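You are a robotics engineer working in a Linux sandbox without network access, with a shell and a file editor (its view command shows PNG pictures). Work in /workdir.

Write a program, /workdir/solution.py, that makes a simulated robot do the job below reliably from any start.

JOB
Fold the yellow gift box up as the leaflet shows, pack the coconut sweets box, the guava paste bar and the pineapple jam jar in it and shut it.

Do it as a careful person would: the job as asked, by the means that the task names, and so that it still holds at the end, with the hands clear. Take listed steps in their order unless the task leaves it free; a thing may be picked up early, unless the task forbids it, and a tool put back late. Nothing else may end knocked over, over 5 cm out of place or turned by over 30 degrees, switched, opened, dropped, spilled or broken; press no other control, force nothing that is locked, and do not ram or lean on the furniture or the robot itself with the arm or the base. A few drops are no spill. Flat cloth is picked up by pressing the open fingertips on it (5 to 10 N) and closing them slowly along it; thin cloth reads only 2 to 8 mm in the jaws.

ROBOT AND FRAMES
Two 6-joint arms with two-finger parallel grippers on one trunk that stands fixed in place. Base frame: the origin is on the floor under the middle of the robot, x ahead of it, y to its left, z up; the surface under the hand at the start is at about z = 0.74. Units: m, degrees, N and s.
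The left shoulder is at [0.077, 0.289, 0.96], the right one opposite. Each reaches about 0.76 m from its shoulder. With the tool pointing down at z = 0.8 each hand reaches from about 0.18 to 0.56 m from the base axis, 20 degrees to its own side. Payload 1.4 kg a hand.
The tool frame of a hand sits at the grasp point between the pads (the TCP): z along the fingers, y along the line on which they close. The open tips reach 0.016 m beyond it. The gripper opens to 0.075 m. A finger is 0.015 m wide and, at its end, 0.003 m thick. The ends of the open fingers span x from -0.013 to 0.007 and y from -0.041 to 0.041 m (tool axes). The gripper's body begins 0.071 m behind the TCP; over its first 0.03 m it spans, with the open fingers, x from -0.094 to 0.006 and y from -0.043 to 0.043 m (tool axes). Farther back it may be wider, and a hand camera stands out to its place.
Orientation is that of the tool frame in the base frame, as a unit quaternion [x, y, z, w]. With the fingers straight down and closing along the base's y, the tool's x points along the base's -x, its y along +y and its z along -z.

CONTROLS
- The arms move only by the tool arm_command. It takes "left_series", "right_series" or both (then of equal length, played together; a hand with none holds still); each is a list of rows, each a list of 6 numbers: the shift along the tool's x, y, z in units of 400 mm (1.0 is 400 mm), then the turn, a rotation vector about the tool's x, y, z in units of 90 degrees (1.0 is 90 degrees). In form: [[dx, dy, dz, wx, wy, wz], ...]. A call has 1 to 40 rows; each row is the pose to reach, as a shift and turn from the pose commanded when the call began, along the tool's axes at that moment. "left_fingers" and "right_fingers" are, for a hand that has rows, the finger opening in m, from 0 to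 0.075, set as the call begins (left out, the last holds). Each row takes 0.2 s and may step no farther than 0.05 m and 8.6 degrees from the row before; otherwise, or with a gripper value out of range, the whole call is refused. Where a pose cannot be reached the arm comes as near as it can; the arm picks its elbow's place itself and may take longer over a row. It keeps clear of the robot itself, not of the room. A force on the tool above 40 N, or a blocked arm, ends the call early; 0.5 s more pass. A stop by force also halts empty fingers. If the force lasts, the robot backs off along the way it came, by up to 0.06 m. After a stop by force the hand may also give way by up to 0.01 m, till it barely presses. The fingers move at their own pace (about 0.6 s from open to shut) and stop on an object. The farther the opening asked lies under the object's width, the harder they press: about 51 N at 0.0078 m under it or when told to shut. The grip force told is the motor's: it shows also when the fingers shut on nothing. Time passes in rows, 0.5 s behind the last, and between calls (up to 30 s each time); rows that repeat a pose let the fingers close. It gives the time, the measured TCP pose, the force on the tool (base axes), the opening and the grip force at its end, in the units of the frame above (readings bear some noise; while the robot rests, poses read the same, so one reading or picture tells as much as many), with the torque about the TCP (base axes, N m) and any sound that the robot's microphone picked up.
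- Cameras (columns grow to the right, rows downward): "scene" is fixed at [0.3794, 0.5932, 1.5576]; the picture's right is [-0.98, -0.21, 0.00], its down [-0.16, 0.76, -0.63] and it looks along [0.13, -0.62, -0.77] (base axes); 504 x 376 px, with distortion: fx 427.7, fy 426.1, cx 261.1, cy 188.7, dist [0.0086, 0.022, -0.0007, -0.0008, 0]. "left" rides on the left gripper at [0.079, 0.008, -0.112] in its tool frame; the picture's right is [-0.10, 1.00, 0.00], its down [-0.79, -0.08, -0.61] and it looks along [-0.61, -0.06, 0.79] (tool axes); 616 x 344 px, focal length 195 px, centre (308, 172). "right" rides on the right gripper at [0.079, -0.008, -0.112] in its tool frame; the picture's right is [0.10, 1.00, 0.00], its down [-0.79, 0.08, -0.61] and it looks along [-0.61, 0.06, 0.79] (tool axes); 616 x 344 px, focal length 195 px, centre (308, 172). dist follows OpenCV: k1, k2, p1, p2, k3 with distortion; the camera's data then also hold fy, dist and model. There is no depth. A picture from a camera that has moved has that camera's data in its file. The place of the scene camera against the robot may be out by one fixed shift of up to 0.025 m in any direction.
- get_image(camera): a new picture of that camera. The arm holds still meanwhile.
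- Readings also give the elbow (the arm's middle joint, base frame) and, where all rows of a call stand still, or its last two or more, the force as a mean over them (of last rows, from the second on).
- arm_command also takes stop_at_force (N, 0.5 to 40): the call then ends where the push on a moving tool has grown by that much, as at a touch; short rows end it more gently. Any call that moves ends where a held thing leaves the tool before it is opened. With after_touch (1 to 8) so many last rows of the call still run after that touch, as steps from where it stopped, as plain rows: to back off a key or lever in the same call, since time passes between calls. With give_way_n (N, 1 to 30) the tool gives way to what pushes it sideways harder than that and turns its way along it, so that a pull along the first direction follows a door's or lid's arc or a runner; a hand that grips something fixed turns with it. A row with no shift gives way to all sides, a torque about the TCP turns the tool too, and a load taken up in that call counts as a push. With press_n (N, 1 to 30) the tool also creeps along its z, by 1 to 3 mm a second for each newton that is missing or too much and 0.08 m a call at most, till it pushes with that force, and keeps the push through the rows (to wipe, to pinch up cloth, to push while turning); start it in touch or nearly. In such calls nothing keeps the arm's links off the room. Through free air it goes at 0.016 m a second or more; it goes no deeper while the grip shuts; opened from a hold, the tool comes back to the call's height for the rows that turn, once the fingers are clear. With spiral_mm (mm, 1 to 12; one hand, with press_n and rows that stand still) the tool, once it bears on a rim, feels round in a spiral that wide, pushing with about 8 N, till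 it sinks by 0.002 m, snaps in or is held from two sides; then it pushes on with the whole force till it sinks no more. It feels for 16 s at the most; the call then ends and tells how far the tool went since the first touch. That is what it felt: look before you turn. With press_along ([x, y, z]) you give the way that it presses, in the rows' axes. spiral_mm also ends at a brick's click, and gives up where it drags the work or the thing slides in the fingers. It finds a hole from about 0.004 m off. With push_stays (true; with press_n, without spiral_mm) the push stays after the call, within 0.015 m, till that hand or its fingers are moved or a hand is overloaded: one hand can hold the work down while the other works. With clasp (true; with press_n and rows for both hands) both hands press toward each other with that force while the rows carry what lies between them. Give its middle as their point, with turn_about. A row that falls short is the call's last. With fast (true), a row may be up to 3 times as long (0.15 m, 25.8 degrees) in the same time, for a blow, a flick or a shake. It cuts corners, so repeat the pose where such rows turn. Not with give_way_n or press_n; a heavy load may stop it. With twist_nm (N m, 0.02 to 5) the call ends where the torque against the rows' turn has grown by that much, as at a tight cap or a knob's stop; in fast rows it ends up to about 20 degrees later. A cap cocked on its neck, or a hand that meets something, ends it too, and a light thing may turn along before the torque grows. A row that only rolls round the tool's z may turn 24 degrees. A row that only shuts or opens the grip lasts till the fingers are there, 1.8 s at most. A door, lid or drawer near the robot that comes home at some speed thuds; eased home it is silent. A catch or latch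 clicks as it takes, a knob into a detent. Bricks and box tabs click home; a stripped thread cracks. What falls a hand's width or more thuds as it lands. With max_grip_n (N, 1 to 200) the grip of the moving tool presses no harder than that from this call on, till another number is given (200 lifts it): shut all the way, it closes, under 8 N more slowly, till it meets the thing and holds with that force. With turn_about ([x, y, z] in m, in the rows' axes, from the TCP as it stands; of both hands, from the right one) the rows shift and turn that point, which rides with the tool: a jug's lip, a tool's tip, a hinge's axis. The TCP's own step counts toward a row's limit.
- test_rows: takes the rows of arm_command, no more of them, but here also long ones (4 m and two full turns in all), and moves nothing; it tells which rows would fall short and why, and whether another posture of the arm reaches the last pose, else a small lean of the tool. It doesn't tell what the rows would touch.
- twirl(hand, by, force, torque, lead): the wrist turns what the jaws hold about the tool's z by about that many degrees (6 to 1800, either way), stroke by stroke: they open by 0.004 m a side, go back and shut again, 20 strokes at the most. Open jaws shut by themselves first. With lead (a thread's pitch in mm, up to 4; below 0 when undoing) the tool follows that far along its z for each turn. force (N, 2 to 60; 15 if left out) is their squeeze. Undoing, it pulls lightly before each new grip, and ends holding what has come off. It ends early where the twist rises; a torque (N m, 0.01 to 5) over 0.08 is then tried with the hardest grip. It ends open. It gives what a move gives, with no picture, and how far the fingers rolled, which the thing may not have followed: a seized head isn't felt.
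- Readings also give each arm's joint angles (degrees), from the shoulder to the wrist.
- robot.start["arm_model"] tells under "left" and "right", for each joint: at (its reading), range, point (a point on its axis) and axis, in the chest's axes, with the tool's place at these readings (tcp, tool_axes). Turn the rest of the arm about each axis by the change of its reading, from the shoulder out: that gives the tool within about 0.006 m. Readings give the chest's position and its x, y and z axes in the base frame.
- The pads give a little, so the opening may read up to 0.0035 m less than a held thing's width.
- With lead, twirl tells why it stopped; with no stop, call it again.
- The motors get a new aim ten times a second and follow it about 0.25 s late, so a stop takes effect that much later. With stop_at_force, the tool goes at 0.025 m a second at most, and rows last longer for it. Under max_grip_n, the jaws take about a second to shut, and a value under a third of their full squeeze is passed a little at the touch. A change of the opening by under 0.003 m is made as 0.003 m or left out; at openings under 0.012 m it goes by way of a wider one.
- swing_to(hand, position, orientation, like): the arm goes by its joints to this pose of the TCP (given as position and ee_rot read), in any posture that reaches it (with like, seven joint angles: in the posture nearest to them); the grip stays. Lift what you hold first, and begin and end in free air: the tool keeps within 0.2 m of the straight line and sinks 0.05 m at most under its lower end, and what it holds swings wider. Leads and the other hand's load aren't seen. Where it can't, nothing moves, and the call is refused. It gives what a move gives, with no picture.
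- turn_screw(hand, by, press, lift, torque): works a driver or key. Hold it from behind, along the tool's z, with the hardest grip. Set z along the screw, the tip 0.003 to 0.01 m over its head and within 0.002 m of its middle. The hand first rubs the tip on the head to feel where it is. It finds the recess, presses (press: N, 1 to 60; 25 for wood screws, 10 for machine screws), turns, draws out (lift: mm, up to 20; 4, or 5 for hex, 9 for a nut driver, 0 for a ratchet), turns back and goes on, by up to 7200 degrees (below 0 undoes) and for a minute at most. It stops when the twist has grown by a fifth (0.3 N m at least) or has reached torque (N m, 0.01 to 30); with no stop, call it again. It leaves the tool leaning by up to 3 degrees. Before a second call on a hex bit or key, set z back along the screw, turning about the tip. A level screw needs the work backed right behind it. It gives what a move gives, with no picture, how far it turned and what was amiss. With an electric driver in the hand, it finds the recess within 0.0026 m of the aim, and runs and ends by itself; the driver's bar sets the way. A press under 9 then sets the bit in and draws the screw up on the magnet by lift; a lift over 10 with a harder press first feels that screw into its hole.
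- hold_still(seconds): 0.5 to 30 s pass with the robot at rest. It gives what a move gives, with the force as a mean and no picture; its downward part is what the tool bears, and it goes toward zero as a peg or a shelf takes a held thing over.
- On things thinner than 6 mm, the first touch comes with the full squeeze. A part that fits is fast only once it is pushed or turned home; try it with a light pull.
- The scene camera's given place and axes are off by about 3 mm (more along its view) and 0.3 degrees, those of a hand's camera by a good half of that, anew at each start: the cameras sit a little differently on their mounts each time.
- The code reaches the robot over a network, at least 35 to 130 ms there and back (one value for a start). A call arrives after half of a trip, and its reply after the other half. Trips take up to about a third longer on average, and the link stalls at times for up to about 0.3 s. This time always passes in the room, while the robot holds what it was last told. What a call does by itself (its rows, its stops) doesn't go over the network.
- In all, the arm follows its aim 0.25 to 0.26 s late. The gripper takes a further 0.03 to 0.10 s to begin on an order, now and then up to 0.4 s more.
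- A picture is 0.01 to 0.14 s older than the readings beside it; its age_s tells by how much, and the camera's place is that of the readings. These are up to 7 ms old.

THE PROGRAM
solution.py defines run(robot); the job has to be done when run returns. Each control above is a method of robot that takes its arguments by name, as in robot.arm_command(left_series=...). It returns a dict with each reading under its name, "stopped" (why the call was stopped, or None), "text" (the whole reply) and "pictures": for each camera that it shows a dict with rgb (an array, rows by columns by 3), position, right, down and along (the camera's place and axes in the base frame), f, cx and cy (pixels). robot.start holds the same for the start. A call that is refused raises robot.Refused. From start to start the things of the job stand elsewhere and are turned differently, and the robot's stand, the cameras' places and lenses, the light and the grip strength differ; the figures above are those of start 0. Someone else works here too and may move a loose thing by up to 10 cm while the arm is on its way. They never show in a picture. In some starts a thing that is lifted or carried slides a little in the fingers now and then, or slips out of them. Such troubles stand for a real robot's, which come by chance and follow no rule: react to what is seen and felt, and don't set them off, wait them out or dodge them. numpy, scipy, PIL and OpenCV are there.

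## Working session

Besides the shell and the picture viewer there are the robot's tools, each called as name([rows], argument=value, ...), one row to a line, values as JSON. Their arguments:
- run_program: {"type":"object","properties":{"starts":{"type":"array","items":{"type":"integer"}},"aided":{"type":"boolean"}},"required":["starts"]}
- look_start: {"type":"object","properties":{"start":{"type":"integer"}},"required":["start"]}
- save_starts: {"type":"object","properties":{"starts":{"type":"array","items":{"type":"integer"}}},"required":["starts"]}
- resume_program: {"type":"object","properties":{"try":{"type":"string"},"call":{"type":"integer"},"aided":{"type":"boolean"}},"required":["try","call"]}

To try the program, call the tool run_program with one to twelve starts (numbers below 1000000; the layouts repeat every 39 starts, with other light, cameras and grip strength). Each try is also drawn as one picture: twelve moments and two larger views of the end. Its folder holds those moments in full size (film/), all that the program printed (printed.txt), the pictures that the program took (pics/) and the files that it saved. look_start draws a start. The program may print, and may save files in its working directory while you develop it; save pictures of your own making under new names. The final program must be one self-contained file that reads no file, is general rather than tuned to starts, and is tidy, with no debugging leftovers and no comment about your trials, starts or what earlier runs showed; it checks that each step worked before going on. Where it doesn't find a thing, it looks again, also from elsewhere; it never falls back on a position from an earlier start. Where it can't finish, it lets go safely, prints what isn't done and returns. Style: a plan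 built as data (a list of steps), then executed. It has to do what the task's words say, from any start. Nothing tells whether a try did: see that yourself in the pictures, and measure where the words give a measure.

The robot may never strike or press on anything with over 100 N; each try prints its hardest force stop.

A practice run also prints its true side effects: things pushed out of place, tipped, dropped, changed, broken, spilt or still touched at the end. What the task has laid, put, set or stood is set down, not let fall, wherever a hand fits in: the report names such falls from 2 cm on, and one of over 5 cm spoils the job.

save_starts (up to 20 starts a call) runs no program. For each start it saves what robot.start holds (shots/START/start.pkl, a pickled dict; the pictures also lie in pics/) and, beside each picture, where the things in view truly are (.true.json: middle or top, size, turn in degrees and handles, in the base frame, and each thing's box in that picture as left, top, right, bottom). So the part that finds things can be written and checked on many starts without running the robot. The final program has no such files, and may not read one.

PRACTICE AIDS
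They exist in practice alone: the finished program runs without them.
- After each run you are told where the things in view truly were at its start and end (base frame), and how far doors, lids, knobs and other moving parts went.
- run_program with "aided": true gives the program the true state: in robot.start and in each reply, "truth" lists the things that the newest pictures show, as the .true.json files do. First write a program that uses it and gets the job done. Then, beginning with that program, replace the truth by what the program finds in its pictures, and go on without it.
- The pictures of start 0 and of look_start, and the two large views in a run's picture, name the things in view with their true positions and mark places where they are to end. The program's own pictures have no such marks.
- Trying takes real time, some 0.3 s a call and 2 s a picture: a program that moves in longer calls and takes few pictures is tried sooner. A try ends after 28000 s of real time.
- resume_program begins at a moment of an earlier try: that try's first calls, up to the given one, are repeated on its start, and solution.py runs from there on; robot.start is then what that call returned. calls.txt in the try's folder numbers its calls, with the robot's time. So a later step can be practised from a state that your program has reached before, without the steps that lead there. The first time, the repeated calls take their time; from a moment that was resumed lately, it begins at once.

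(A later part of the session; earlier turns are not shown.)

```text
truly, at the start (base frame, m): yellow gift box middle [0.48, 0.163, 0.741], turned -60.0 degrees; coconut sweets box middle [0.601, -0.206, 0.765], turned -74.0 degrees; yellow gift box inside top [0.484, 0.165, 0.743], turned -60.0 degrees; guava paste bar middle [0.518, -0.225, 0.762], turned -74.0 degrees; pineapple jam jar middle [0.438, -0.244, 0.769], turned -77.0 degrees; yellow gift box front wall middle [0.409, 0.122, 0.741], turned to 0.0 degrees (shut 90.0, open 0.0); yellow gift box left front ear middle [0.351, 0.227, 0.741], turned to -0.0 degrees (shut 90.0, open 0.0); yellow gift box right front ear middle [0.47, 0.019, 0.741], turned to -0.0 degrees (shut 90.0, open 0.0); yellow gift box left outer wall middle [0.419, 0.27, 0.741], turned to -0.0 degrees (shut 90.0, open 0.0); yellow gift box left wall top middle [0.405, 0.296, 0.741], turned to 0.0 degrees (shut 90.0, open 0.0); yellow gift box left inner wall middle [0.391, 0.32, 0.741], turned to 0.0 degrees (shut 90.0, open 0.0); sweets board middle [0.518, -0.225, 0.745], turned -77.0 degrees; yellow gift box right outer wall middle [0.542, 0.055, 0.741], turned to -0.0 degrees (shut 90.0, open 0.0); yellow gift box back wall middle [0.552, 0.203, 0.741], turned to -0.0 degrees (shut 90.0, open 0.0); yellow gift box right wall top middle [0.556, 0.03, 0.741], turned to 0.0 degrees (shut 90.0, open 0.0); yellow gift box left back ear middle [0.491, 0.307, 0.741], turned to 0.0 degrees (shut 90.0, open 0.0)
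truly, at the end (base frame, m): yellow gift box left wall top middle [0.346, 0.199, 0.793], turned to 81.1 degrees (shut 90.0, open 0.0); yellow gift box left outer wall middle [0.344, 0.201, 0.767], turned to 89.5 degrees (shut 90.0, open 0.0); yellow gift box left inner wall middle [0.349, 0.196, 0.769], turned to 98.0 degrees (shut 90.0, open 0.0); sweets board middle [0.518, -0.225, 0.745], turned -77.0 degrees; yellow gift box lid middle [0.414, 0.132, 0.79], turned to 90.9 degrees (shut 90.0, open 0.0); yellow gift box back wall middle [0.453, 0.171, 0.767], turned to 91.4 degrees (shut 90.0, open 0.0); yellow gift box front wall middle [0.374, 0.091, 0.767], turned to 89.0 degrees (shut 90.0, open 0.0); yellow gift box right wall top middle [0.482, 0.065, 0.793], turned to 81.4 degrees (shut 90.0, open 0.0); yellow gift box right outer wall middle [0.484, 0.063, 0.767], turned to 89.5 degrees (shut 90.0, open 0.0); yellow gift box right lid wing middle [0.476, 0.07, 0.772], turned to 90.4 degrees (shut 90.0, open 0.0); yellow gift box right inner wall middle [0.479, 0.068, 0.768], turned to 97.7 degrees (shut 90.0, open 0.0)
truly, parts that move: yellow gift box front wall turns from 90 (shut) to 0 (open) degrees: 0 at the start, 0 to 96.6 on the way, 89 at the end; yellow gift box left front ear turns from 90 (shut) to 0 (open) degrees: -0 at the start, -0 to 160.1 on the way, 89.5 at the end; yellow gift box right front ear turns from 90 (shut) to 0 (open) degrees: -0 at the start, -0 to 155.3 on the way, 89.5 at the end; yellow gift box left outer wall turns from 90 (shut) to 0 (open) degrees: -0 at the start, -0 to 90.5 on the way, 89.5 at the end; yellow gift box left wall top turns from 90 (shut) to 0 (open) degrees: 0 at the start, 0 to 98.8 on the way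, 81.1 at the end; yellow gift box left inner wall turns from 90 (shut) to 0 (open) degrees: 0 at the start, 0 to 109 on the way, 98 at the end; yellow gift box right outer wall turns from 90 (shut) to 0 (open) degrees: -0 at the start, -1 to 90.5 on the way, 89.5 at the end; yellow gift box back wall turns from 90 (shut) to 0 (open) degrees: -0 at the start, -0.3 to 147.7 on the way, 91.4 at the end
fold the right wing in: the right wing crease stands at only 78 degrees
END 622 961.1 lid est 100.5

start 257: the program ran to its end; ended at 1006 s after 637 calls; force stops 1, the hardest at 40 N; side effects: none; picture: runs/110_start257/film.png
truly, at the start (base frame, m): yellow gift box middle [0.411, 0.146, 0.741], turned -108.0 degrees; coconut sweets box middle [0.587, -0.215, 0.765], turned -93.0 degrees; yellow gift box inside top [0.415, 0.145, 0.743], turned -108.0 degrees; guava paste bar middle [0.503, -0.207, 0.762], turned -93.0 degrees; pineapple jam jar middle [0.421, -0.199, 0.769], turned -96.0 degrees; yellow gift box right front ear middle [0.298, 0.057, 0.741], turned to -0.0 degrees (shut 90.0, open 0.0); yellow gift box front wall middle [0.333, 0.171, 0.741], turned to 0.0 degrees (shut 90.0, open 0.0); yellow gift box right outer wall middle [0.373, 0.028, 0.741], turned to -0.0 degrees (shut 90.0, open 0.0); yellow gift box right wall top middle [0.365, 0.001, 0.741], turned to 0.0 degrees (shut 90.0, open 0.0); yellow gift box right inner wall middle [0.356, -0.026, 0.741], turned to 0.0 degrees (shut 90.0, open 0.0); yellow gift box right back ear middle [0.452, 0.008, 0.741], turned to 0.0 degrees (shut 90.0, open 0.0); yellow gift box back wall middle [0.489, 0.121, 0.741], turned to -0.0 degrees (shut 90.0, open 0.0);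 yellow gift box left front ear middle [0.37, 0.285, 0.741], turned to -0.0 degrees (shut 90.0, open 0.0); sweets board middle [0.503, -0.207, 0.745], turned -96.0 degrees; yellow gift box left outer wall middle [0.448, 0.264, 0.741], turned to -0.0 degrees (shut 90.0, open 0.0); yellow gift box right lid wing middle [0.535, -0.004, 0.741], turned to 0.0 degrees (shut 90.0, open 0.0)
truly, at the end (base frame, m): yellow gift box left wall top middle [0.345, 0.198, 0.793], turned to 82.0 degrees (shut 90.0, open 0.0); yellow gift box left outer wall middle [0.343, 0.2, 0.767], turned to 89.5 degrees (shut 90.0, open 0.0); yellow gift box left inner wall middle [0.348, 0.195, 0.768], turned to 97.1 degrees (shut 90.0, open 0.0); sweets board middle [0.503, -0.207, 0.745], turned -96.0 degrees; yellow gift box lid middle [0.413, 0.13, 0.79], turned to 90.7 degrees (shut 90.0, open 0.0); yellow gift box tuck flap middle [0.375, 0.092, 0.766], turned to 89.5 degrees (shut 90.0, open 0.0); yellow gift box front wall middle [0.372, 0.09, 0.767], turned to 89.1 degrees (shut 90.0, open 0.0); yellow gift box right wall top middle [0.48, 0.063, 0.793], turned to 81.3 degrees (shut 90.0, open 0.0); yellow gift box right outer wall middle [0.482, 0.06, 0.767], turned to 89.5 degrees (shut 90.0, open 0.0); yellow gift box right inner wall middle [0.477, 0.065, 0.769], turned to 97.8 degrees (shut 90.0, open 0.0)
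truly, parts that move: yellow gift box right front ear turns from 90 (shut) to 0 (open) degrees: -0 at the start, -0 to 154.7 on the way, 89.5 at the end; yellow gift box front wall turns from 90 (shut) to 0 (open) degrees: 0 at the start, 0 to 103.5 on the way, 89.1 at the end; yellow gift box right outer wall turns from 90 (shut) to 0 (open) degrees: -0 at the start, -0.8 to 90.5 on the way, 89.5 at the end; yellow gift box right wall top turns from 90 (shut) to 0 (open) degrees: 0 at the start, 0 to 98.6 on the way, 81.3 at the end; yellow gift box right inner wall turns from 90 (shut) to 0 (open) degrees: 0 at the start, 0 to 111.8 on the way, 97.8 at the end; yellow gift box right back ear turns from 90 (shut) to 0 (open) degrees: 0 at the start, -34 to 154.5 on the way, 89.5 at the end; yellow gift box back wall turns from 90 (shut) to 0 (open) degrees: -0 at the start, -0 to 149.5 on the way, 91.4 at the end; yellow gift box left front ear turns from 90 (shut) to 0 (open) degrees: -0 at the start, -0 to 155.3 on the way, 89.5 at the end
start the front wall's crease: the move was stopped: stopped in row 6 (right hand): the force on the tool passed its limit at 40 N (the readings are from after the stop); the commanded pose is now the measured one
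1 FAIL n72 t119  
END 637 1005.6 lid est 100.8

start 258: the program ran to its end; ended at 996 s after 627 calls; force stops 0; side effects: none; picture: runs/110_start258/film.png
truly, at the start (base frame, m): yellow gift box middle [0.474, 0.082, 0.741], turned -70.0 degrees; coconut sweets box middle [0.565, -0.184, 0.765], turned -64.0 degrees; yellow gift box inside top [0.477, 0.083, 0.743], turned -70.0 degrees; guava paste bar middle [0.487, -0.218, 0.762], turned -64.0 degrees; pineapple jam jar middle [0.412, -0.25, 0.769], turned -67.0 degrees; sweets board middle [0.487, -0.218, 0.745], turned -67.0 degrees; yellow gift box front wall middle [0.397, 0.054, 0.741], turned to 0.0 degrees (shut 90.0, open 0.0); yellow gift box left front ear middle [0.358, 0.167, 0.741], turned to -0.0 degrees (shut 90.0, open 0.0); yellow gift box right front ear middle [0.438, -0.058, 0.741], turned to -0.0 degrees (shut 90.0, open 0.0); yellow gift box left outer wall middle [0.432, 0.199, 0.741], turned to -0.0 degrees (shut 90.0, open 0.0); yellow gift box right inner wall middle [0.535, -0.089, 0.741], turned to 0.0 degrees (shut 90.0, open 0.0); yellow gift box right wall top middle [0.525, -0.062, 0.741], turned to 0.0 degrees (shut 90.0, open 0.0); yellow gift box left wall top middle [0.422, 0.226, 0.741], turned to 0.0 degrees (shut 90.0, open 0.0); yellow gift box right outer wall middle [0.515, -0.035, 0.741], turned to -0.0 degrees (shut 90.0, open 0.0); yellow gift box left inner wall middle [0.413, 0.252, 0.741], turned to 0.0 degrees (shut 90.0, open 0.0); yellow gift box back wall middle [0.551, 0.109, 0.741], turned to -0.0 degrees (shut 90.0, open 0.0)
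truly, at the end (base frame, m): yellow gift box left wall top middle [0.349, 0.192, 0.793], turned to 80.6 degrees (shut 90.0, open 0.0); yellow gift box left outer wall middle [0.347, 0.194, 0.767], turned to 89.5 degrees (shut 90.0, open 0.0); yellow gift box left inner wall middle [0.351, 0.189, 0.769], turned to 98.5 degrees (shut 90.0, open 0.0); sweets board middle [0.487, -0.218, 0.745], turned -67.0 degrees; yellow gift box lid middle [0.415, 0.124, 0.79], turned to 91.0 degrees (shut 90.0, open 0.0); yellow gift box back wall middle [0.455, 0.162, 0.767], turned to 91.4 degrees (shut 90.0, open 0.0); yellow gift box front wall middle [0.374, 0.084, 0.767], turned to 89.1 degrees (shut 90.0, open 0.0); yellow gift box right wall top middle [0.482, 0.055, 0.793], turned to 80.7 degrees (shut 90.0, open 0.0); yellow gift box right outer wall middle [0.484, 0.053, 0.767], turned to 89.5 degrees (shut 90.0, open 0.0); yellow gift box right inner wall middle [0.479, 0.058, 0.769], turned to 98.4 degrees (shut 90.0, open 0.0)
truly, parts that move: yellow gift box front wall turns from 90 (shut) to 0 (open) degrees: 0 at the start, 0 to 95.6 on the way, 89.1 at the end; yellow gift box left front ear turns from 90 (shut) to 0 (open) degrees: -0 at the start, -0 to 154.6 on the way, 89.5 at the end; yellow gift box right front ear turns from 90 (shut) to 0 (open) degrees: -0 at the start, -0 to 151.5 on the way, 89.5 at the end; yellow gift box left outer wall turns from 90 (shut) to 0 (open) degrees: -0 at the start, -0 to 90.5 on the way, 89.5 at the end; yellow gift box right inner wall turns from 90 (shut) to 0 (open) degrees: 0 at the start, 0 to 108.8 on the way, 98.4 at the end; yellow gift box right wall top turns from 90 (shut) to 0 (open) degrees: 0 at the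 start, 0 to 98.4 on the way, 80.7 at the end; yellow gift box left wall top turns from 90 (shut) to 0 (open) degrees: 0 at the start, 0 to 98.7 on the way, 80.6 at the end; yellow gift box right outer wall turns from 90 (shut) to 0 (open) degrees: -0 at the start, -0.3 to 90.5 on the way, 89.5 at the end
END 627 995.3 lid est 102.9

start 259: the program ran to its end; ended at 913 s after 613 calls; force stops 0; side effects: none; picture: runs/110_start259/film.png
truly, at the start (base frame, m): yellow gift box middle [0.465, 0.149, 0.741], turned -78.0 degrees; coconut sweets box middle [0.609, -0.231, 0.765], turned -102.0 degrees; yellow gift box inside top [0.468, 0.15, 0.743], turned -78.0 degrees; guava paste bar middle [0.527, -0.209, 0.762], turned -102.0 degrees; pineapple jam jar middle [0.448, -0.188, 0.769], turned -105.0 degrees; sweets board middle [0.527, -0.209, 0.745], turned -105.0 degrees; yellow gift box front wall middle [0.385, 0.132, 0.741], turned to 0.0 degrees (shut 90.0, open 0.0); yellow gift box left front ear middle [0.36, 0.249, 0.741], turned to -0.0 degrees (shut 90.0, open 0.0); yellow gift box right front ear middle [0.411, 0.015, 0.741], turned to -0.0 degrees (shut 90.0, open 0.0); yellow gift box right inner wall middle [0.503, -0.028, 0.741], turned to 0.0 degrees (shut 90.0, open 0.0); yellow gift box right wall top middle [0.497, -0.001, 0.741], turned to 0.0 degrees (shut 90.0, open 0.0); yellow gift box left outer wall middle [0.438, 0.27, 0.741], turned to -0.0 degrees (shut 90.0, open 0.0); yellow gift box left wall top middle [0.432, 0.298, 0.741], turned to 0.0 degrees (shut 90.0, open 0.0); yellow gift box right outer wall middle [0.491, 0.028, 0.741], turned to -0.0 degrees (shut 90.0, open 0.0); yellow gift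 box left inner wall middle [0.426, 0.326, 0.741], turned to 0.0 degrees (shut 90.0, open 0.0); yellow gift box back wall middle [0.545, 0.166, 0.741], turned to -0.0 degrees (shut 90.0, open 0.0)
truly, at the end (base frame, m): yellow gift box left wall top middle [0.345, 0.194, 0.793], turned to 81.1 degrees (shut 90.0, open 0.0); yellow gift box left outer wall middle [0.342, 0.197, 0.767], turned to 89.5 degrees (shut 90.0, open 0.0); yellow gift box left inner wall middle [0.347, 0.192, 0.769], turned to 98.0 degrees (shut 90.0, open 0.0); yellow gift box left lid wing middle [0.35, 0.188, 0.772], turned to 90.4 degrees (shut 90.0, open 0.0); sweets board middle [0.527, -0.209, 0.745], turned -105.0 degrees; yellow gift box lid middle [0.412, 0.127, 0.79], turned to 90.9 degrees (shut 90.0, open 0.0); yellow gift box front wall middle [0.371, 0.087, 0.767], turned to 89.0 degrees (shut 90.0, open 0.0); yellow gift box right wall top middle [0.478, 0.058, 0.793], turned to 80.3 degrees (shut 90.0, open 0.0); yellow gift box right outer wall middle [0.48, 0.056, 0.767], turned to 89.5 degrees (shut 90.0, open 0.0); yellow gift box right inner wall middle [0.475, 0.061, 0.769], turned to 98.7 degrees (shut 90.0, open 0.0)
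truly, parts that move: yellow gift box front wall turns from 90 (shut) to 0 (open) degrees: 0 at the start, 0 to 92.3 on the way, 89 at the end; yellow gift box left front ear turns from 90 (shut) to 0 (open) degrees: -0 at the start, -0 to 158.6 on the way, 89.5 at the end; yellow gift box right front ear turns from 90 (shut) to 0 (open) degrees: -0 at the start, -0 to 154.4 on the way, 89.5 at the end; yellow gift box right inner wall turns from 90 (shut) to 0 (open) degrees: 0 at the start, 0 to 109.9 on the way, 98.7 at the end; yellow gift box right wall top turns from 90 (shut) to 0 (open) degrees: 0 at the start, 0 to 98.9 on the way, 80.3 at the end; yellow gift box left outer wall turns from 90 (shut) to 0 (open) degrees: -0 at the start, -0 to 90.5 on the way, 89.5 at the end; yellow gift box left wall top turns from 90 (shut) to 0 (open) degrees: 0 at the start, 0 to 99.2 on the way, 81.1 at the end; yellow gift box right outer wall turns from 90 (shut) to 0 (open) degrees: -0 at the start, -0.9 to 90.5 on the way, 89.5 at the end
END 613 913.0 lid est 101.5

start 260: the program ran to its end; ended at 1022 s after 636 calls; force stops 0; side effects: none; picture: runs/110_start260/film.png
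truly, at the start (base frame, m): yellow gift box middle [0.446, 0.146, 0.741], turned -67.0 degrees; coconut sweets box middle [0.582, -0.188, 0.765], turned -85.0 degrees; yellow gift box inside top [0.45, 0.147, 0.743], turned -67.0 degrees; guava paste bar middle [0.497, -0.192, 0.762], turned -85.0 degrees; pineapple jam jar middle [0.415, -0.195, 0.769], turned -88.0 degrees; yellow gift box front wall middle [0.371, 0.114, 0.741], turned to 0.0 degrees (shut 90.0, open 0.0); yellow gift box left front ear middle [0.325, 0.224, 0.741], turned to -0.0 degrees (shut 90.0, open 0.0); yellow gift box right front ear middle [0.418, 0.004, 0.741], turned to -0.0 degrees (shut 90.0, open 0.0); yellow gift box left outer wall middle [0.397, 0.26, 0.741], turned to -0.0 degrees (shut 90.0, open 0.0); yellow gift box right outer wall middle [0.494, 0.032, 0.741], turned to -0.0 degrees (shut 90.0, open 0.0); yellow gift box left wall top middle [0.386, 0.286, 0.741], turned to 0.0 degrees (shut 90.0, open 0.0); sweets board middle [0.497, -0.192, 0.745], turned -88.0 degrees; yellow gift box right wall top middle [0.506, 0.005, 0.741], turned to 0.0 degrees (shut 90.0, open 0.0); yellow gift box left inner wall middle [0.375, 0.312, 0.741], turned to 0.0 degrees (shut 90.0, open 0.0); yellow gift box back wall middle [0.521, 0.178, 0.741], turned to -0.0 degrees (shut 90.0, open 0.0); yellow gift box right inner wall middle [0.517, -0.021, 0.741], turned to 0.0 degrees (shut 90.0, open 0.0)
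truly, at the end (base frame, m): yellow gift box left wall top middle [0.344, 0.19, 0.793], turned to 82.6 degrees (shut 90.0, open 0.0); yellow gift box left outer wall middle [0.342, 0.192, 0.767], turned to 89.5 degrees (shut 90.0, open 0.0); yellow gift box left inner wall middle [0.347, 0.187, 0.768], turned to 96.5 degrees (shut 90.0, open 0.0); yellow gift box left lid wing middle [0.35, 0.183, 0.772], turned to 90.7 degrees (shut 90.0, open 0.0); sweets board middle [0.497, -0.192, 0.745], turned -88.0 degrees; yellow gift box lid middle [0.41, 0.121, 0.79], turned to 90.9 degrees (shut 90.0, open 0.0); yellow gift box back wall middle [0.45, 0.16, 0.767], turned to 91.4 degrees (shut 90.0, open 0.0); yellow gift box tuck flap middle [0.372, 0.084, 0.766], turned to 88.6 degrees (shut 90.0, open 0.0); yellow gift box front wall middle [0.369, 0.082, 0.767], turned to 89.1 degrees (shut 90.0, open 0.0); yellow gift box right wall top middle [0.476, 0.053, 0.793], turned to 79.9 degrees (shut 90.0, open 0.0); yellow gift box right outer wall middle [0.479, 0.05, 0.767], turned to 89.5 degrees (shut 90.0, open 0.0); yellow gift box right inner wall middle [0.474, 0.055, 0.769], turned to 99.1 degrees (shut 90.0, open 0.0)
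truly, parts that move: yellow gift box front wall turns from 90 (shut) to 0 (open) degrees: 0 at the start, 0 to 97 on the way, 89.1 at the end; yellow gift box left front ear turns from 90 (shut) to 0 (open) degrees: -0 at the start, -0 to 160.9 on the way, 89.5 at the end; yellow gift box right front ear turns from 90 (shut) to 0 (open) degrees: -0 at the start, -0 to 149.8 on the way, 89.5 at the end; yellow gift box left outer wall turns from 90 (shut) to 0 (open) degrees: -0 at the start, -0 to 90.5 on the way, 89.5 at the end; yellow gift box right outer wall turns from 90 (shut) to 0 (open) degrees: -0 at the start, -0.5 to 90.5 on the way, 89.5 at the end; yellow gift box left wall top turns from 90 (shut) to 0 (open) degrees: 0 at the start, 0 to 99.2 on the way, 82.6 at the end; yellow gift box right wall top turns from 90 (shut) to 0 (open) degrees: 0 at the start, 0 to 98.9 on the way, 79.9 at the end; yellow gift box left inner wall turns from 90 (shut) to 0 (open) degrees: 0 at the start, 0 to 110.3 on the way, 96.5 at the end
END 636 1021.6 lid est 107.1

start 261: the program ran to its end; ended at 1020 s after 684 calls; force stops 1, the hardest at 40 N; side effects: none; picture: runs/110_start261/film.png
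truly, at the start (base frame, m): yellow gift box middle [0.459, 0.102, 0.741], turned -95.0 degrees; coconut sweets box middle [0.598, -0.167, 0.765], turned -58.0 degrees; yellow gift box inside top [0.463, 0.101, 0.743], turned -95.0 degrees; guava paste bar middle [0.524, -0.208, 0.762], turned -58.0 degrees; pineapple jam jar middle [0.452, -0.249, 0.769], turned -61.0 degrees; yellow gift box front wall middle [0.377, 0.11, 0.741], turned to 0.0 degrees (shut 90.0, open 0.0); yellow gift box right front ear middle [0.367, -0.01, 0.741], turned to -0.0 degrees (shut 90.0, open 0.0); yellow gift box right inner wall middle [0.442, -0.079, 0.741], turned to 0.0 degrees (shut 90.0, open 0.0); yellow gift box right wall top middle [0.444, -0.05, 0.741], turned to 0.0 degrees (shut 90.0, open 0.0); sweets board middle [0.524, -0.208, 0.745], turned -61.0 degrees; yellow gift box right outer wall middle [0.447, -0.022, 0.741], turned to -0.0 degrees (shut 90.0, open 0.0); yellow gift box left front ear middle [0.39, 0.228, 0.741], turned to -0.0 degrees (shut 90.0, open 0.0); yellow gift box right back ear middle [0.528, -0.025, 0.741], turned to 0.0 degrees (shut 90.0, open 0.0); yellow gift box left outer wall middle [0.47, 0.225, 0.741], turned to -0.0 degrees (shut 90.0, open 0.0); yellow gift box back wall middle [0.54, 0.094, 0.741], turned to -0.0 degrees (shut 90.0, open 0.0); yellow gift box left wall top middle [0.473, 0.254, 0.741], turned to 0.0 degrees (shut 90.0, open 0.0)
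truly, at the end (base frame, m): yellow gift box left wall top middle [0.36, 0.189, 0.793], turned to 81.7 degrees (shut 90.0, open 0.0); yellow gift box left outer wall middle [0.357, 0.191, 0.767], turned to 89.5 degrees (shut 90.0, open 0.0); yellow gift box left inner wall middle [0.362, 0.186, 0.768], turned to 97.4 degrees (shut 90.0, open 0.0); yellow gift box left lid wing middle [0.365, 0.183, 0.772], turned to 89.8 degrees (shut 90.0, open 0.0); sweets board middle [0.524, -0.208, 0.745], turned -61.0 degrees; yellow gift box lid middle [0.425, 0.12, 0.79], turned to 90.7 degrees (shut 90.0, open 0.0); yellow gift box back wall middle [0.466, 0.158, 0.767], turned to 91.4 degrees (shut 90.0, open 0.0); yellow gift box tuck flap middle [0.386, 0.083, 0.766], turned to 89.9 degrees (shut 90.0, open 0.0); yellow gift box front wall middle [0.383, 0.081, 0.767], turned to 89.1 degrees (shut 90.0, open 0.0); yellow gift box right wall top middle [0.49, 0.05, 0.793], turned to 80.7 degrees (shut 90.0, open 0.0); yellow gift box right outer wall middle [0.492, 0.047, 0.767], turned to 89.5 degrees (shut 90.0, open 0.0); yellow gift box right inner wall middle [0.487, 0.053, 0.769], turned to 98.4 degrees (shut 90.0, open 0.0)
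truly, parts that move: yellow gift box front wall turns from 90 (shut) to 0 (open) degrees: 0 at the start, 0 to 95.2 on the way, 89.1 at the end; yellow gift box right front ear turns from 90 (shut) to 0 (open) degrees: -0 at the start, -0 to 158.7 on the way, 89.5 at the end; yellow gift box right inner wall turns from 90 (shut) to 0 (open) degrees: 0 at the start, 0 to 110 on the way, 98.4 at the end; yellow gift box right wall top turns from 90 (shut) to 0 (open) degrees: 0 at the start, 0 to 98.4 on the way, 80.7 at the end; yellow gift box right outer wall turns from 90 (shut) to 0 (open) degrees: -0 at the start, -0.6 to 90.5 on the way, 89.5 at the end; yellow gift box left front ear turns from 90 (shut) to 0 (open) degrees: -0 at the start, -0 to 159.8 on the way, 89.5 at the end; yellow gift box right back ear turns from 90 (shut) to 0 (open) degrees: 0 at the start, -17.5 to 155.6 on the way, 89.5 at the end; yellow gift box left outer wall turns from 90 (shut) to 0 (open) degrees: -0 at the start, -0 to 90.6 on the way, 89.5 at the end
raise the back wall: the move was stopped: stopped in row 1 (right hand): the force on the tool passed its limit at 40 N (the readings are from after the stop); the commanded pose is now the measured one
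3 FAIL n162 t241  
END 684 1019.4 lid est 102.0

start 262: the program ran to its end; ended at 1002 s after 662 calls; force stops 0; side effects: none; picture: runs/110_start262/film.png
truly, at the start (base frame, m): yellow gift box middle [0.48, 0.057, 0.741], turned -84.0 degrees; coconut sweets box middle [0.581, -0.199, 0.765], turned -71.0 degrees; yellow gift box inside top [0.484, 0.057, 0.743], turned -84.0 degrees; guava paste bar middle [0.5, -0.223, 0.762], turned -71.0 degrees; pineapple jam jar middle [0.421, -0.246, 0.769], turned -74.0 degrees; yellow gift box front wall middle [0.398, 0.049, 0.741], turned to 0.0 degrees (shut 90.0, open 0.0); yellow gift box left front ear middle [0.388, 0.168, 0.741], turned to -0.0 degrees (shut 90.0, open 0.0); yellow gift box right front ear middle [0.411, -0.07, 0.741], turned to -0.0 degrees (shut 90.0, open 0.0); yellow gift box right inner wall middle [0.497, -0.123, 0.741], turned to 0.0 degrees (shut 90.0, open 0.0); yellow gift box right wall top middle [0.494, -0.095, 0.741], turned to 0.0 degrees (shut 90.0, open 0.0); sweets board middle [0.5, -0.223, 0.745], turned -74.0 degrees; yellow gift box right outer wall middle [0.492, -0.066, 0.741], turned to -0.0 degrees (shut 90.0, open 0.0); yellow gift box left outer wall middle [0.468, 0.18, 0.741], turned to -0.0 degrees (shut 90.0, open 0.0); yellow gift box left wall top middle [0.465, 0.209, 0.741], turned to 0.0 degrees (shut 90.0, open 0.0); yellow gift box left inner wall middle [0.462, 0.237, 0.741], turned to 0.0 degrees (shut 90.0, open 0.0); yellow gift box back wall middle [0.561, 0.065, 0.741], turned to -0.0 degrees (shut 90.0, open 0.0)
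truly, at the end (base frame, m): yellow gift box left wall top middle [0.339, 0.195, 0.793], turned to 80.7 degrees (shut 90.0, open 0.0); yellow gift box left outer wall middle [0.336, 0.197, 0.767], turned to 89.5 degrees (shut 90.0, open 0.0); yellow gift box left inner wall middle [0.341, 0.192, 0.769], turned to 98.4 degrees (shut 90.0, open 0.0); sweets board middle [0.5, -0.223, 0.745], turned -74.0 degrees; yellow gift box lid middle [0.406, 0.128, 0.79], turned to 91.0 degrees (shut 90.0, open 0.0); yellow gift box back wall middle [0.445, 0.167, 0.767], turned to 91.4 degrees (shut 90.0, open 0.0); yellow gift box front wall middle [0.365, 0.087, 0.767], turned to 89.1 degrees (shut 90.0, open 0.0); yellow gift box right wall top middle [0.473, 0.06, 0.793], turned to 80.4 degrees (shut 90.0, open 0.0); yellow gift box right outer wall middle [0.475, 0.058, 0.767], turned to 89.5 degrees (shut 90.0, open 0.0); yellow gift box right lid wing middle [0.466, 0.066, 0.772], turned to 94.7 degrees (shut 90.0, open 0.0); yellow gift box right inner wall middle [0.47, 0.063, 0.769], turned to 98.7 degrees (shut 90.0, open 0.0)
truly, parts that move: yellow gift box front wall turns from 90 (shut) to 0 (open) degrees: 0 at the start, 0 to 94.5 on the way, 89.1 at the end; yellow gift box left front ear turns from 90 (shut) to 0 (open) degrees: -0 at the start, -0 to 159.6 on the way, 89.5 at the end; yellow gift box right front ear turns from 90 (shut) to 0 (open) degrees: -0 at the start, -0 to 152.3 on the way, 89.5 at the end; yellow gift box right inner wall turns from 90 (shut) to 0 (open) degrees: 0 at the start, 0 to 110.2 on the way, 98.7 at the end; yellow gift box right wall top turns from 90 (shut) to 0 (open) degrees: 0 at the start, 0 to 98.4 on the way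, 80.4 at the end; yellow gift box right outer wall turns from 90 (shut) to 0 (open) degrees: -0 at the start, -0.7 to 90.5 on the way, 89.5 at the end; yellow gift box left outer wall turns from 90 (shut) to 0 (open) degrees: -0 at the start, -0 to 90.6 on the way, 89.5 at the end; yellow gift box left wall top turns from 90 (shut) to 0 (open) degrees: 0 at the start, 0 to 97.8 on the way, 80.7 at the end
pack the coconut sweets box: the coconut sweets box is no longer in its place
13 FAIL n439 t643  
END 662 1001.5 lid est 105.5

start 263: the program ran to its end; ended at 960 s after 637 calls; force stops 0; side effects: none; picture: runs/110_start263/film.png
truly, at the start (base frame, m): yellow gift box middle [0.422, 0.139, 0.741], turned -76.0 degrees; coconut sweets box middle [0.581, -0.213, 0.765], turned -93.0 degrees; yellow gift box inside top [0.426, 0.14, 0.743], turned -76.0 degrees; guava paste bar middle [0.496, -0.203, 0.762], turned -93.0 degrees; pineapple jam jar middle [0.415, -0.194, 0.769], turned -96.0 degrees; yellow gift box front wall middle [0.343, 0.119, 0.741], turned to 0.0 degrees (shut 90.0, open 0.0); yellow gift box right front ear middle [0.373, 0.003, 0.741], turned to -0.0 degrees (shut 90.0, open 0.0); sweets board middle [0.496, -0.203, 0.745], turned -96.0 degrees; yellow gift box right outer wall middle [0.453, 0.019, 0.741], turned to -0.0 degrees (shut 90.0, open 0.0); yellow gift box left front ear middle [0.314, 0.235, 0.741], turned to -0.0 degrees (shut 90.0, open 0.0); yellow gift box right wall top middle [0.46, -0.009, 0.741], turned to 0.0 degrees (shut 90.0, open 0.0); yellow gift box right inner wall middle [0.467, -0.037, 0.741], turned to 0.0 degrees (shut 90.0, open 0.0); yellow gift box left outer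 wall middle [0.391, 0.259, 0.741], turned to -0.0 degrees (shut 90.0, open 0.0); yellow gift box back wall middle [0.501, 0.159, 0.741], turned to -0.0 degrees (shut 90.0, open 0.0); yellow gift box left wall top middle [0.384, 0.287, 0.741], turned to 0.0 degrees (shut 90.0, open 0.0); yellow gift box right back ear middle [0.53, 0.043, 0.741], turned to 0.0 degrees (shut 90.0, open 0.0)
truly, at the end (base frame, m): yellow gift box left wall top middle [0.343, 0.194, 0.793], turned to 79.8 degrees (shut 90.0, open 0.0); yellow gift box left outer wall middle [0.341, 0.197, 0.767], turned to 89.5 degrees (shut 90.0, open 0.0); yellow gift box left inner wall middle [0.346, 0.192, 0.769], turned to 99.3 degrees (shut 90.0, open 0.0); sweets board middle [0.496, -0.203, 0.745], turned -96.0 degrees; yellow gift box lid middle [0.409, 0.126, 0.79], turned to 91.0 degrees (shut 90.0, open 0.0); yellow gift box front wall middle [0.368, 0.086, 0.767], turned to 89.1 degrees (shut 90.0, open 0.0); yellow gift box right wall top middle [0.475, 0.057, 0.793], turned to 81.6 degrees (shut 90.0, open 0.0); yellow gift box right outer wall middle [0.478, 0.055, 0.767], turned to 89.5 degrees (shut 90.0, open 0.0); yellow gift box right inner wall middle [0.473, 0.06, 0.768], turned to 97.5 degrees (shut 90.0, open 0.0)
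truly, parts that move: yellow gift box front wall turns from 90 (shut) to 0 (open) degrees: 0 at the start, 0 to 95.1 on the way, 89.1 at the end; yellow gift box right front ear turns from 90 (shut) to 0 (open) degrees: -0 at the start, -0 to 151.9 on the way, 89.5 at the end; yellow gift box right outer wall turns from 90 (shut) to 0 (open) degrees: -0 at the start, -0.6 to 90.5 on the way, 89.5 at the end; yellow gift box left front ear turns from 90 (shut) to 0 (open) degrees: -0 at the start, -0 to 159.1 on the way, 89.5 at the end; yellow gift box right wall top turns from 90 (shut) to 0 (open) degrees: 0 at the start, 0 to 99.4 on the way, 81.6 at the end; yellow gift box right inner wall turns from 90 (shut) to 0 (open) degrees: 0 at the start, 0 to 110.8 on the way, 97.5 at the end; yellow gift box left outer wall turns from 90 (shut) to 0 (open) degrees: -0 at the start, -0 to 90.5 on the way, 89.5 at the end; yellow gift box back wall turns from 90 (shut) to 0 (open) degrees: -0 at the start, -0.1 to 146.5 on the way, 91.4 at the end
END 637 959.7 lid est 99.3

start 264: the program ran to its end; ended at 922 s after 605 calls; force stops 0; side effects: none; picture: runs/110_start264/film.png
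truly, at the start (base frame, m): yellow gift box middle [0.417, 0.124, 0.741], turned -114.0 degrees; coconut sweets box middle [0.578, -0.201, 0.765], turned -81.0 degrees; yellow gift box inside top [0.421, 0.122, 0.743], turned -114.0 degrees; guava paste bar middle [0.493, -0.21, 0.762], turned -81.0 degrees; pineapple jam jar middle [0.412, -0.218, 0.769], turned -84.0 degrees; yellow gift box front wall middle [0.342, 0.157, 0.741], turned to 0.0 degrees (shut 90.0, open 0.0); yellow gift box right front ear middle [0.295, 0.047, 0.741], turned to -0.0 degrees (shut 90.0, open 0.0); yellow gift box right outer wall middle [0.366, 0.01, 0.741], turned to -0.0 degrees (shut 90.0, open 0.0); yellow gift box right wall top middle [0.355, -0.016, 0.741], turned to 0.0 degrees (shut 90.0, open 0.0); yellow gift box left front ear middle [0.392, 0.266, 0.741], turned to -0.0 degrees (shut 90.0, open 0.0); yellow gift box right inner wall middle [0.343, -0.042, 0.741], turned to 0.0 degrees (shut 90.0, open 0.0); yellow gift box back wall middle [0.492, 0.09, 0.741], turned to -0.0 degrees (shut 90.0, open 0.0); yellow gift box left outer wall middle [0.468, 0.237, 0.741], turned to -0.0 degrees (shut 90.0, open 0.0); yellow gift box right back ear middle [0.442, -0.019, 0.741], turned to 0.0 degrees (shut 90.0, open 0.0); yellow gift box left wall top middle [0.479, 0.263, 0.741], turned to 0.0 degrees (shut 90.0, open 0.0); yellow gift box left back ear middle [0.539, 0.2, 0.741], turned to 0.0 degrees (shut 90.0, open 0.0)
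truly, at the end (base frame, m): yellow gift box left wall top middle [0.353, 0.192, 0.793], turned to 81.0 degrees (shut 90.0, open 0.0); yellow gift box left outer wall middle [0.351, 0.195, 0.767], turned to 89.5 degrees (shut 90.0, open 0.0); yellow gift box left inner wall middle [0.356, 0.19, 0.769], turned to 98.1 degrees (shut 90.0, open 0.0); sweets board middle [0.493, -0.21, 0.745], turned -84.0 degrees; yellow gift box lid middle [0.42, 0.125, 0.79], turned to 90.9 degrees (shut 90.0, open 0.0); yellow gift box back wall middle [0.46, 0.164, 0.767], turned to 91.4 degrees (shut 90.0, open 0.0); yellow gift box tuck flap middle [0.382, 0.087, 0.766], turned to 88.6 degrees (shut 90.0, open 0.0); yellow gift box front wall middle [0.379, 0.085, 0.767], turned to 89.1 degrees (shut 90.0, open 0.0); yellow gift box right wall top middle [0.487, 0.057, 0.793], turned to 81.1 degrees (shut 90.0, open 0.0); yellow gift box right outer wall middle [0.489, 0.054, 0.767], turned to 89.5 degrees (shut 90.0, open 0.0); yellow gift box right lid wing middle [0.48, 0.063, 0.772], turned to 92.6 degrees (shut 90.0, open 0.0); yellow gift box right inner wall middle [0.484, 0.059, 0.769], turned to 98.0 degrees (shut 90.0, open 0.0)
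truly, parts that move: yellow gift box front wall turns from 90 (shut) to 0 (open) degrees: 0 at the start, 0 to 97.1 on the way, 89.1 at the end; yellow gift box right front ear turns from 90 (shut) to 0 (open) degrees: -0 at the start, -0 to 156 on the way, 89.5 at the end; yellow gift box right outer wall turns from 90 (shut) to 0 (open) degrees: -0 at the start, -0.6 to 90.5 on the way, 89.5 at the end; yellow gift box right wall top turns from 90 (shut) to 0 (open) degrees: 0 at the start, 0 to 99 on the way, 81.1 at the end; yellow gift box left front ear turns from 90 (shut) to 0 (open) degrees: -0 at the start, -0 to 159.8 on the way, 89.5 at the end; yellow gift box right inner wall turns from 90 (shut) to 0 (open) degrees: 0 at the start, 0 to 100.2 on the way, 98 at the end; yellow gift box back wall turns from 90 (shut) to 0 (open) degrees: -0 at the start, -0 to 148.3 on the way, 91.4 at the end; yellow gift box left outer wall turns from 90 (shut) to 0 (open) degrees: -0 at the start, -0 to 90.5 on the way, 89.5 at the end
END 605 921.2 lid est 101.2
```

```bash
cd /workdir; cat ul.py; for s in 257 261; do echo == $s; cat runs/110_start$s/detail.txt | head -14; done; python3 ul.py 110_start257 56 90 right; python3 ul.py 110_start261 130 200 right
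```

```text
"""unaided trace: python3 ul.py RUN lo hi hand"""
from nlib import *
L=log(sys.argv[1]); lo,hi=map(int,sys.argv[2:4]); h=sys.argv[4]
for e in L:
    if lo<=e['n']<=hi:
        w='%s:%d'%e['where'][-1] if e['where'] else ''
        if e['name']=='get_image':
            if e['kw']['camera']=='left': print(e['n'],w,'look; box',planar(e['box']).round(),angles_text(e['angle'],['lid','tuck','left wing','right wing']))
            continue
        rig=rig_of(e); a=rig.arm[h]; a.read(e['r']); B=inv(e['box']); p=apply(B@a.pose(),TIP)*1000; g=apply(B@a.goal,TIP)*1000
        print(e['n'],e['name'][:5],w,'tip',p.round().astype(int),'goal',g.round().astype(int),'w%.1f/%s f%.0f'%(a.width,'%.0f'%(1000*e['kw'][h+'_fingers']) if h+'_fingers' in e['kw'] else '-',e['r'][h+'_grip_force']),(e['r']['stopped'] or '')[11:60])
== 257
0 ok n41 t72  
  ! 65 stopped in row 6 (right hand): the force on the to [('start_front', 1015)]
1 FAIL n72 t119  
1 ok n102 t162  
2 ok n125 t192  
3 ok n176 t291  
4 ok n193 t317  
5 ok n221 t360  
6 ok n237 t384  
7 ok n269 t435  
8 ok n285 t458  
9 ok n300 t479  
10 ok n333 t527  
11 ok n363 t568  
== 261
0 ok n41 t69  
1 ok n85 t130  
2 ok n109 t160  
  ! 152 stopped in row 1 (right hand): the force on the to [('raise_back', 1077)]
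3 FAIL n162 t241  
3 ok n205 t307  
4 ok n222 t331  
5 ok n250 t372  
6 ok n266 t393  
7 ok n298 t442  
8 ok n314 t463  
9 ok n329 t483  
10 ok n380 t552  
11 ok n410 t590  
56 start_front:1007 look; box [401. 150. -17.] lid0 tuck0 Lw0 Rw0
59 arm_c start_front:1008 tip [-84 -44   4] goal [-84 -45   4] w74.9/- f0 
60 arm_c start_front:1009 tip [-83 -43  -8] goal [-84 -45 -12] w74.9/- f0 
61 arm_c start_front:1010 tip [-85 -45 -12] goal [-84 -45 -12] w74.9/- f0 
62 arm_c start_front:1011 tip [-76 -46  -9] goal [-84 -45 -12] w53.3/0 f6 
63 arm_c start_front:1015 tip [-76 -45   0] goal [-76 -45  -1] w53.0/- f5 
64 arm_c start_front:1015 tip [-76 -45   6] goal [-77 -45   6] w50.2/- f5 
65 arm_c start_front:1015 tip [-76 -43  16] goal [-75 -45  14] w42.9/- f3 row 6 (right hand): the force on the tool passed 
66 swing start_front:1015 tip [-76 -42  16] goal [-75 -45  14] w43.2/- f3 
67 arm_c withdraw:861 tip [-79 -43  18] goal [-76 -42  16] w55.1/55 f0 
68 arm_c withdraw:862 tip [-61 -60  87] goal [-61 -60  90] w55.1/- f0 
69 arm_c withdraw:864 tip [  46 -385  189] goal [  47 -383  190] w55.1/- f0 
70 look:1619 look; box [401. 150. -18.] lid0 tuck0 Lw0 Rw0
73 arm_c start_front:997 tip [  39 -387  189] goal [  41 -386  190] w55.1/- f0 
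74 start_front:997 look; box [406. 150. -17.] lid0 tuck0 Lw0 Rw0
77 arm_c start_front:997 tip [  39 -388  189] goal [  41 -386  190] w55.1/- f0 
78 arm_c start_front:997 tip [  39 -388  189] goal [  41 -386  190] w55.1/- f0 
79 arm_c start_front:997 tip [  39 -388  189] goal [  41 -386  190] w55.1/- f0 
80 arm_c start_front:997 tip [  39 -388  189] goal [  41 -386  190] w55.1/- f0 
81 arm_c start_front:997 tip [  39 -388  189] goal [  41 -386  190] w55.1/- f0 
82 start_front:997 look; box [399. 150. -17.] lid0 tuck0 Lw0 Rw0
85 arm_c start_front:1006 tip [  44 -387  189] goal [  46 -384  190] w55.1/- f0 
86 arm_c start_front:1007 tip [-92 -47  61] goal [-87 -45  62] w74.9/75 f0 
87 start_front:1007 look; box [400. 151. -17.] lid0 tuck0 Lw0 Rw0
90 arm_c start_front:1008 tip [-85 -46   9] goal [-86 -45  10] w74.9/- f0 
130 arm_c raise_back:1054 tip [247  -1   6] goal [246   0   7] w0.0/- f0 
131 arm_c raise_back:1056 tip [247  -1   6] goal [246   0   7] w0.0/- f0 
132 arm_c raise_back:1056 tip [247  -1   6] goal [246   0   7] w0.0/- f0 
133 arm_c raise_back:1056 tip [246  -1   6] goal [246   0   7] w0.0/- f0 
134 arm_c raise_back:1057 tip [246  -1   6] goal [246   0   7] w0.0/- f0 
135 arm_c raise_back:1058 tip [246  -1   6] goal [246   0   7] w0.0/- f0 
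136 arm_c raise_back:1059 tip [246  -1   6] goal [246   0   7] w0.0/- f0 
137 arm_c raise_back:1060 tip [246   0   5] goal [246   0   7] w0.0/- f0 
138 arm_c raise_back:1065 tip [-22   2 156] goal [-24   0 152] w0.0/- f0 
139 hold_ raise_back:1066 tip [-23   2 156] goal [-24   0 152] w0.0/- f0 
140 arm_c raise_back:1067 tip [169  -1 129] goal [168   0 134] w0.0/- f0 
141 arm_c raise_back:1069 tip [180  -2  86] goal [179   0  87] w0.0/- f0 
142 raise_back:1070 look; box [375. 246. -89.] lid0 tuck0 Lw0 Rw0
145 arm_c raise_back:1071 tip [102  -4  45] goal [102   0  46] w0.0/- f0 
146 arm_c raise_back:1073 tip [73  0 65] goal [76  0 61] w0.0/- f0 
147 arm_c raise_back:1073 tip [52 -2 67] goal [54  0 64] w0.0/- f0 
148 arm_c raise_back:1073 tip [33 -1 61] goal [33  0 60] w0.0/- f0 
149 arm_c raise_back:1073 tip [14 -1 52] goal [17  0 50] w0.0/- f0 
150 arm_c raise_back:1073 tip [13  0 49] goal [10  0 44] w0.0/- f0 
151 arm_c raise_back:1075 tip [15 -4 24] goal [10  0 44] w0.0/- f0 
152 arm_c raise_back:1077 tip [19 -9  5] goal [ 6  0 39] w0.0/- f0 row 1 (right hand): the force on the tool passed 
153 swing raise_back:1077 tip [19 -8  5] goal [ 6  0 39] w0.0/- f0 
154 arm_c withdraw:861 tip [19 -8  5] goal [19 -8  5] w0.0/- f0 
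155 arm_c withdraw:862 tip [19 -8  5] goal [19 -8  5] w0.0/- f0 
156 arm_c withdraw:864 tip [19 -8  5] goal [19 -8  5] w0.0/- f0 
157 arm_c withdraw:861 tip [19 -9  5] goal [19 -8  5] w0.0/0 f0 
158 arm_c withdraw:862 tip [51 -8 69] goal [50 -8 73] w0.0/- f0 
159 arm_c withdraw:864 tip [483 -45 191] goal [482 -46 190] w0.0/- f0 
160 look:1619 look; box [371. 253. -89.] lid0 tuck0 Lw0 Rw0
163 arm_c prepare:1537 tip [542  12 191] goal [541  11 190] w0.0/- f0 
164 prepare:1537 look; box [369. 309. -95.] lid0 tuck0 Lw0 Rw0
167 arm_c prepare:1537 tip [542  12 191] goal [541  11 190] w0.0/- f0 
168 arm_c prepare:1537 tip [542  12 191] goal [541  11 190] w0.0/- f0 
169 arm_c prepare:1537 tip [542  12 191] goal [541  11 190] w0.0/- f0 
170 arm_c prepare:1537 tip [542  12 190] goal [541  11 190] w0.0/- f0 
171 prepare:1537 look; box [378. 255. -90.] lid0 tuck0 Lw0 Rw0
174 arm_c prepare:1537 tip [481 -40 190] goal [480 -40 190] w0.0/- f0 
175 arm_c raise_back:1048 tip [287  -3  68] goal [286   0  71] w0.0/0 f0 
176 raise_back:1048 look; box [372. 249. -90.] lid0 tuck0 Lw0 Rw0
179 arm_c raise_back:1056 tip [284  -6  68] goal [284  -4  71] w0.0/- f0 
180 arm_c raise_back:1056 tip [284  -6  68] goal [284  -4  71] w0.0/- f0 
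181 arm_c raise_back:1056 tip [284  -7  68] goal [284  -4  71] w0.0/- f0 
182 arm_c raise_back:1057 tip [284  -7  67] goal [284  -4  71] w0.0/- f0 
183 arm_c raise_back:1058 tip [284  -7  67] goal [284  -4  71] w0.0/- f0 
184 arm_c raise_back:1059 tip [284  -7  67] goal [284  -4  71] w0.0/- f0 
185 arm_c raise_back:1060 tip [284  -7  67] goal [284  -4  71] w0.0/- f0 
186 arm_c raise_back:1069 tip [180  -2  87] goal [179   0  87] w0.0/- f0 
187 raise_back:1070 look; box [372. 247. -90.] lid0 tuck0 Lw0 Rw0
190 arm_c raise_back:1071 tip [102  -2  45] goal [102   0  46] w0.0/- f0 
191 arm_c raise_back:1073 tip [72  1 66] goal [76  0 61] w0.0/- f0 
192 arm_c raise_back:1073 tip [52  0 68] goal [54  0 64] w0.0/- f0 
193 arm_c raise_back:1073 tip [31  0 61] goal [33  0 60] w0.0/- f0 
194 arm_c raise_back:1073 tip [13  0 52] goal [17  0 50] w0.0/- f0 
195 arm_c raise_back:1073 tip [12  0 49] goal [10  0 44] w0.0/- f0 
196 arm_c raise_back:1075 tip [10  0 38] goal [10  0 44] w0.0/- f0 
197 arm_c raise_back:1077 tip [ 8  0 32] goal [ 6  0 39] w0.0/- f0 
198 arm_c raise_back:1077 tip [ 7 -1 28] goal [ 3  0 35] w0.0/- f0 
199 hold_ raise_back:1078 tip [ 4 -1 25] goal [ 3  0 35] w0.0/- f0 
200 arm_c raise_back:1079 tip [11 -1 32] goal [10  0 44] w0.0/- f0 
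```

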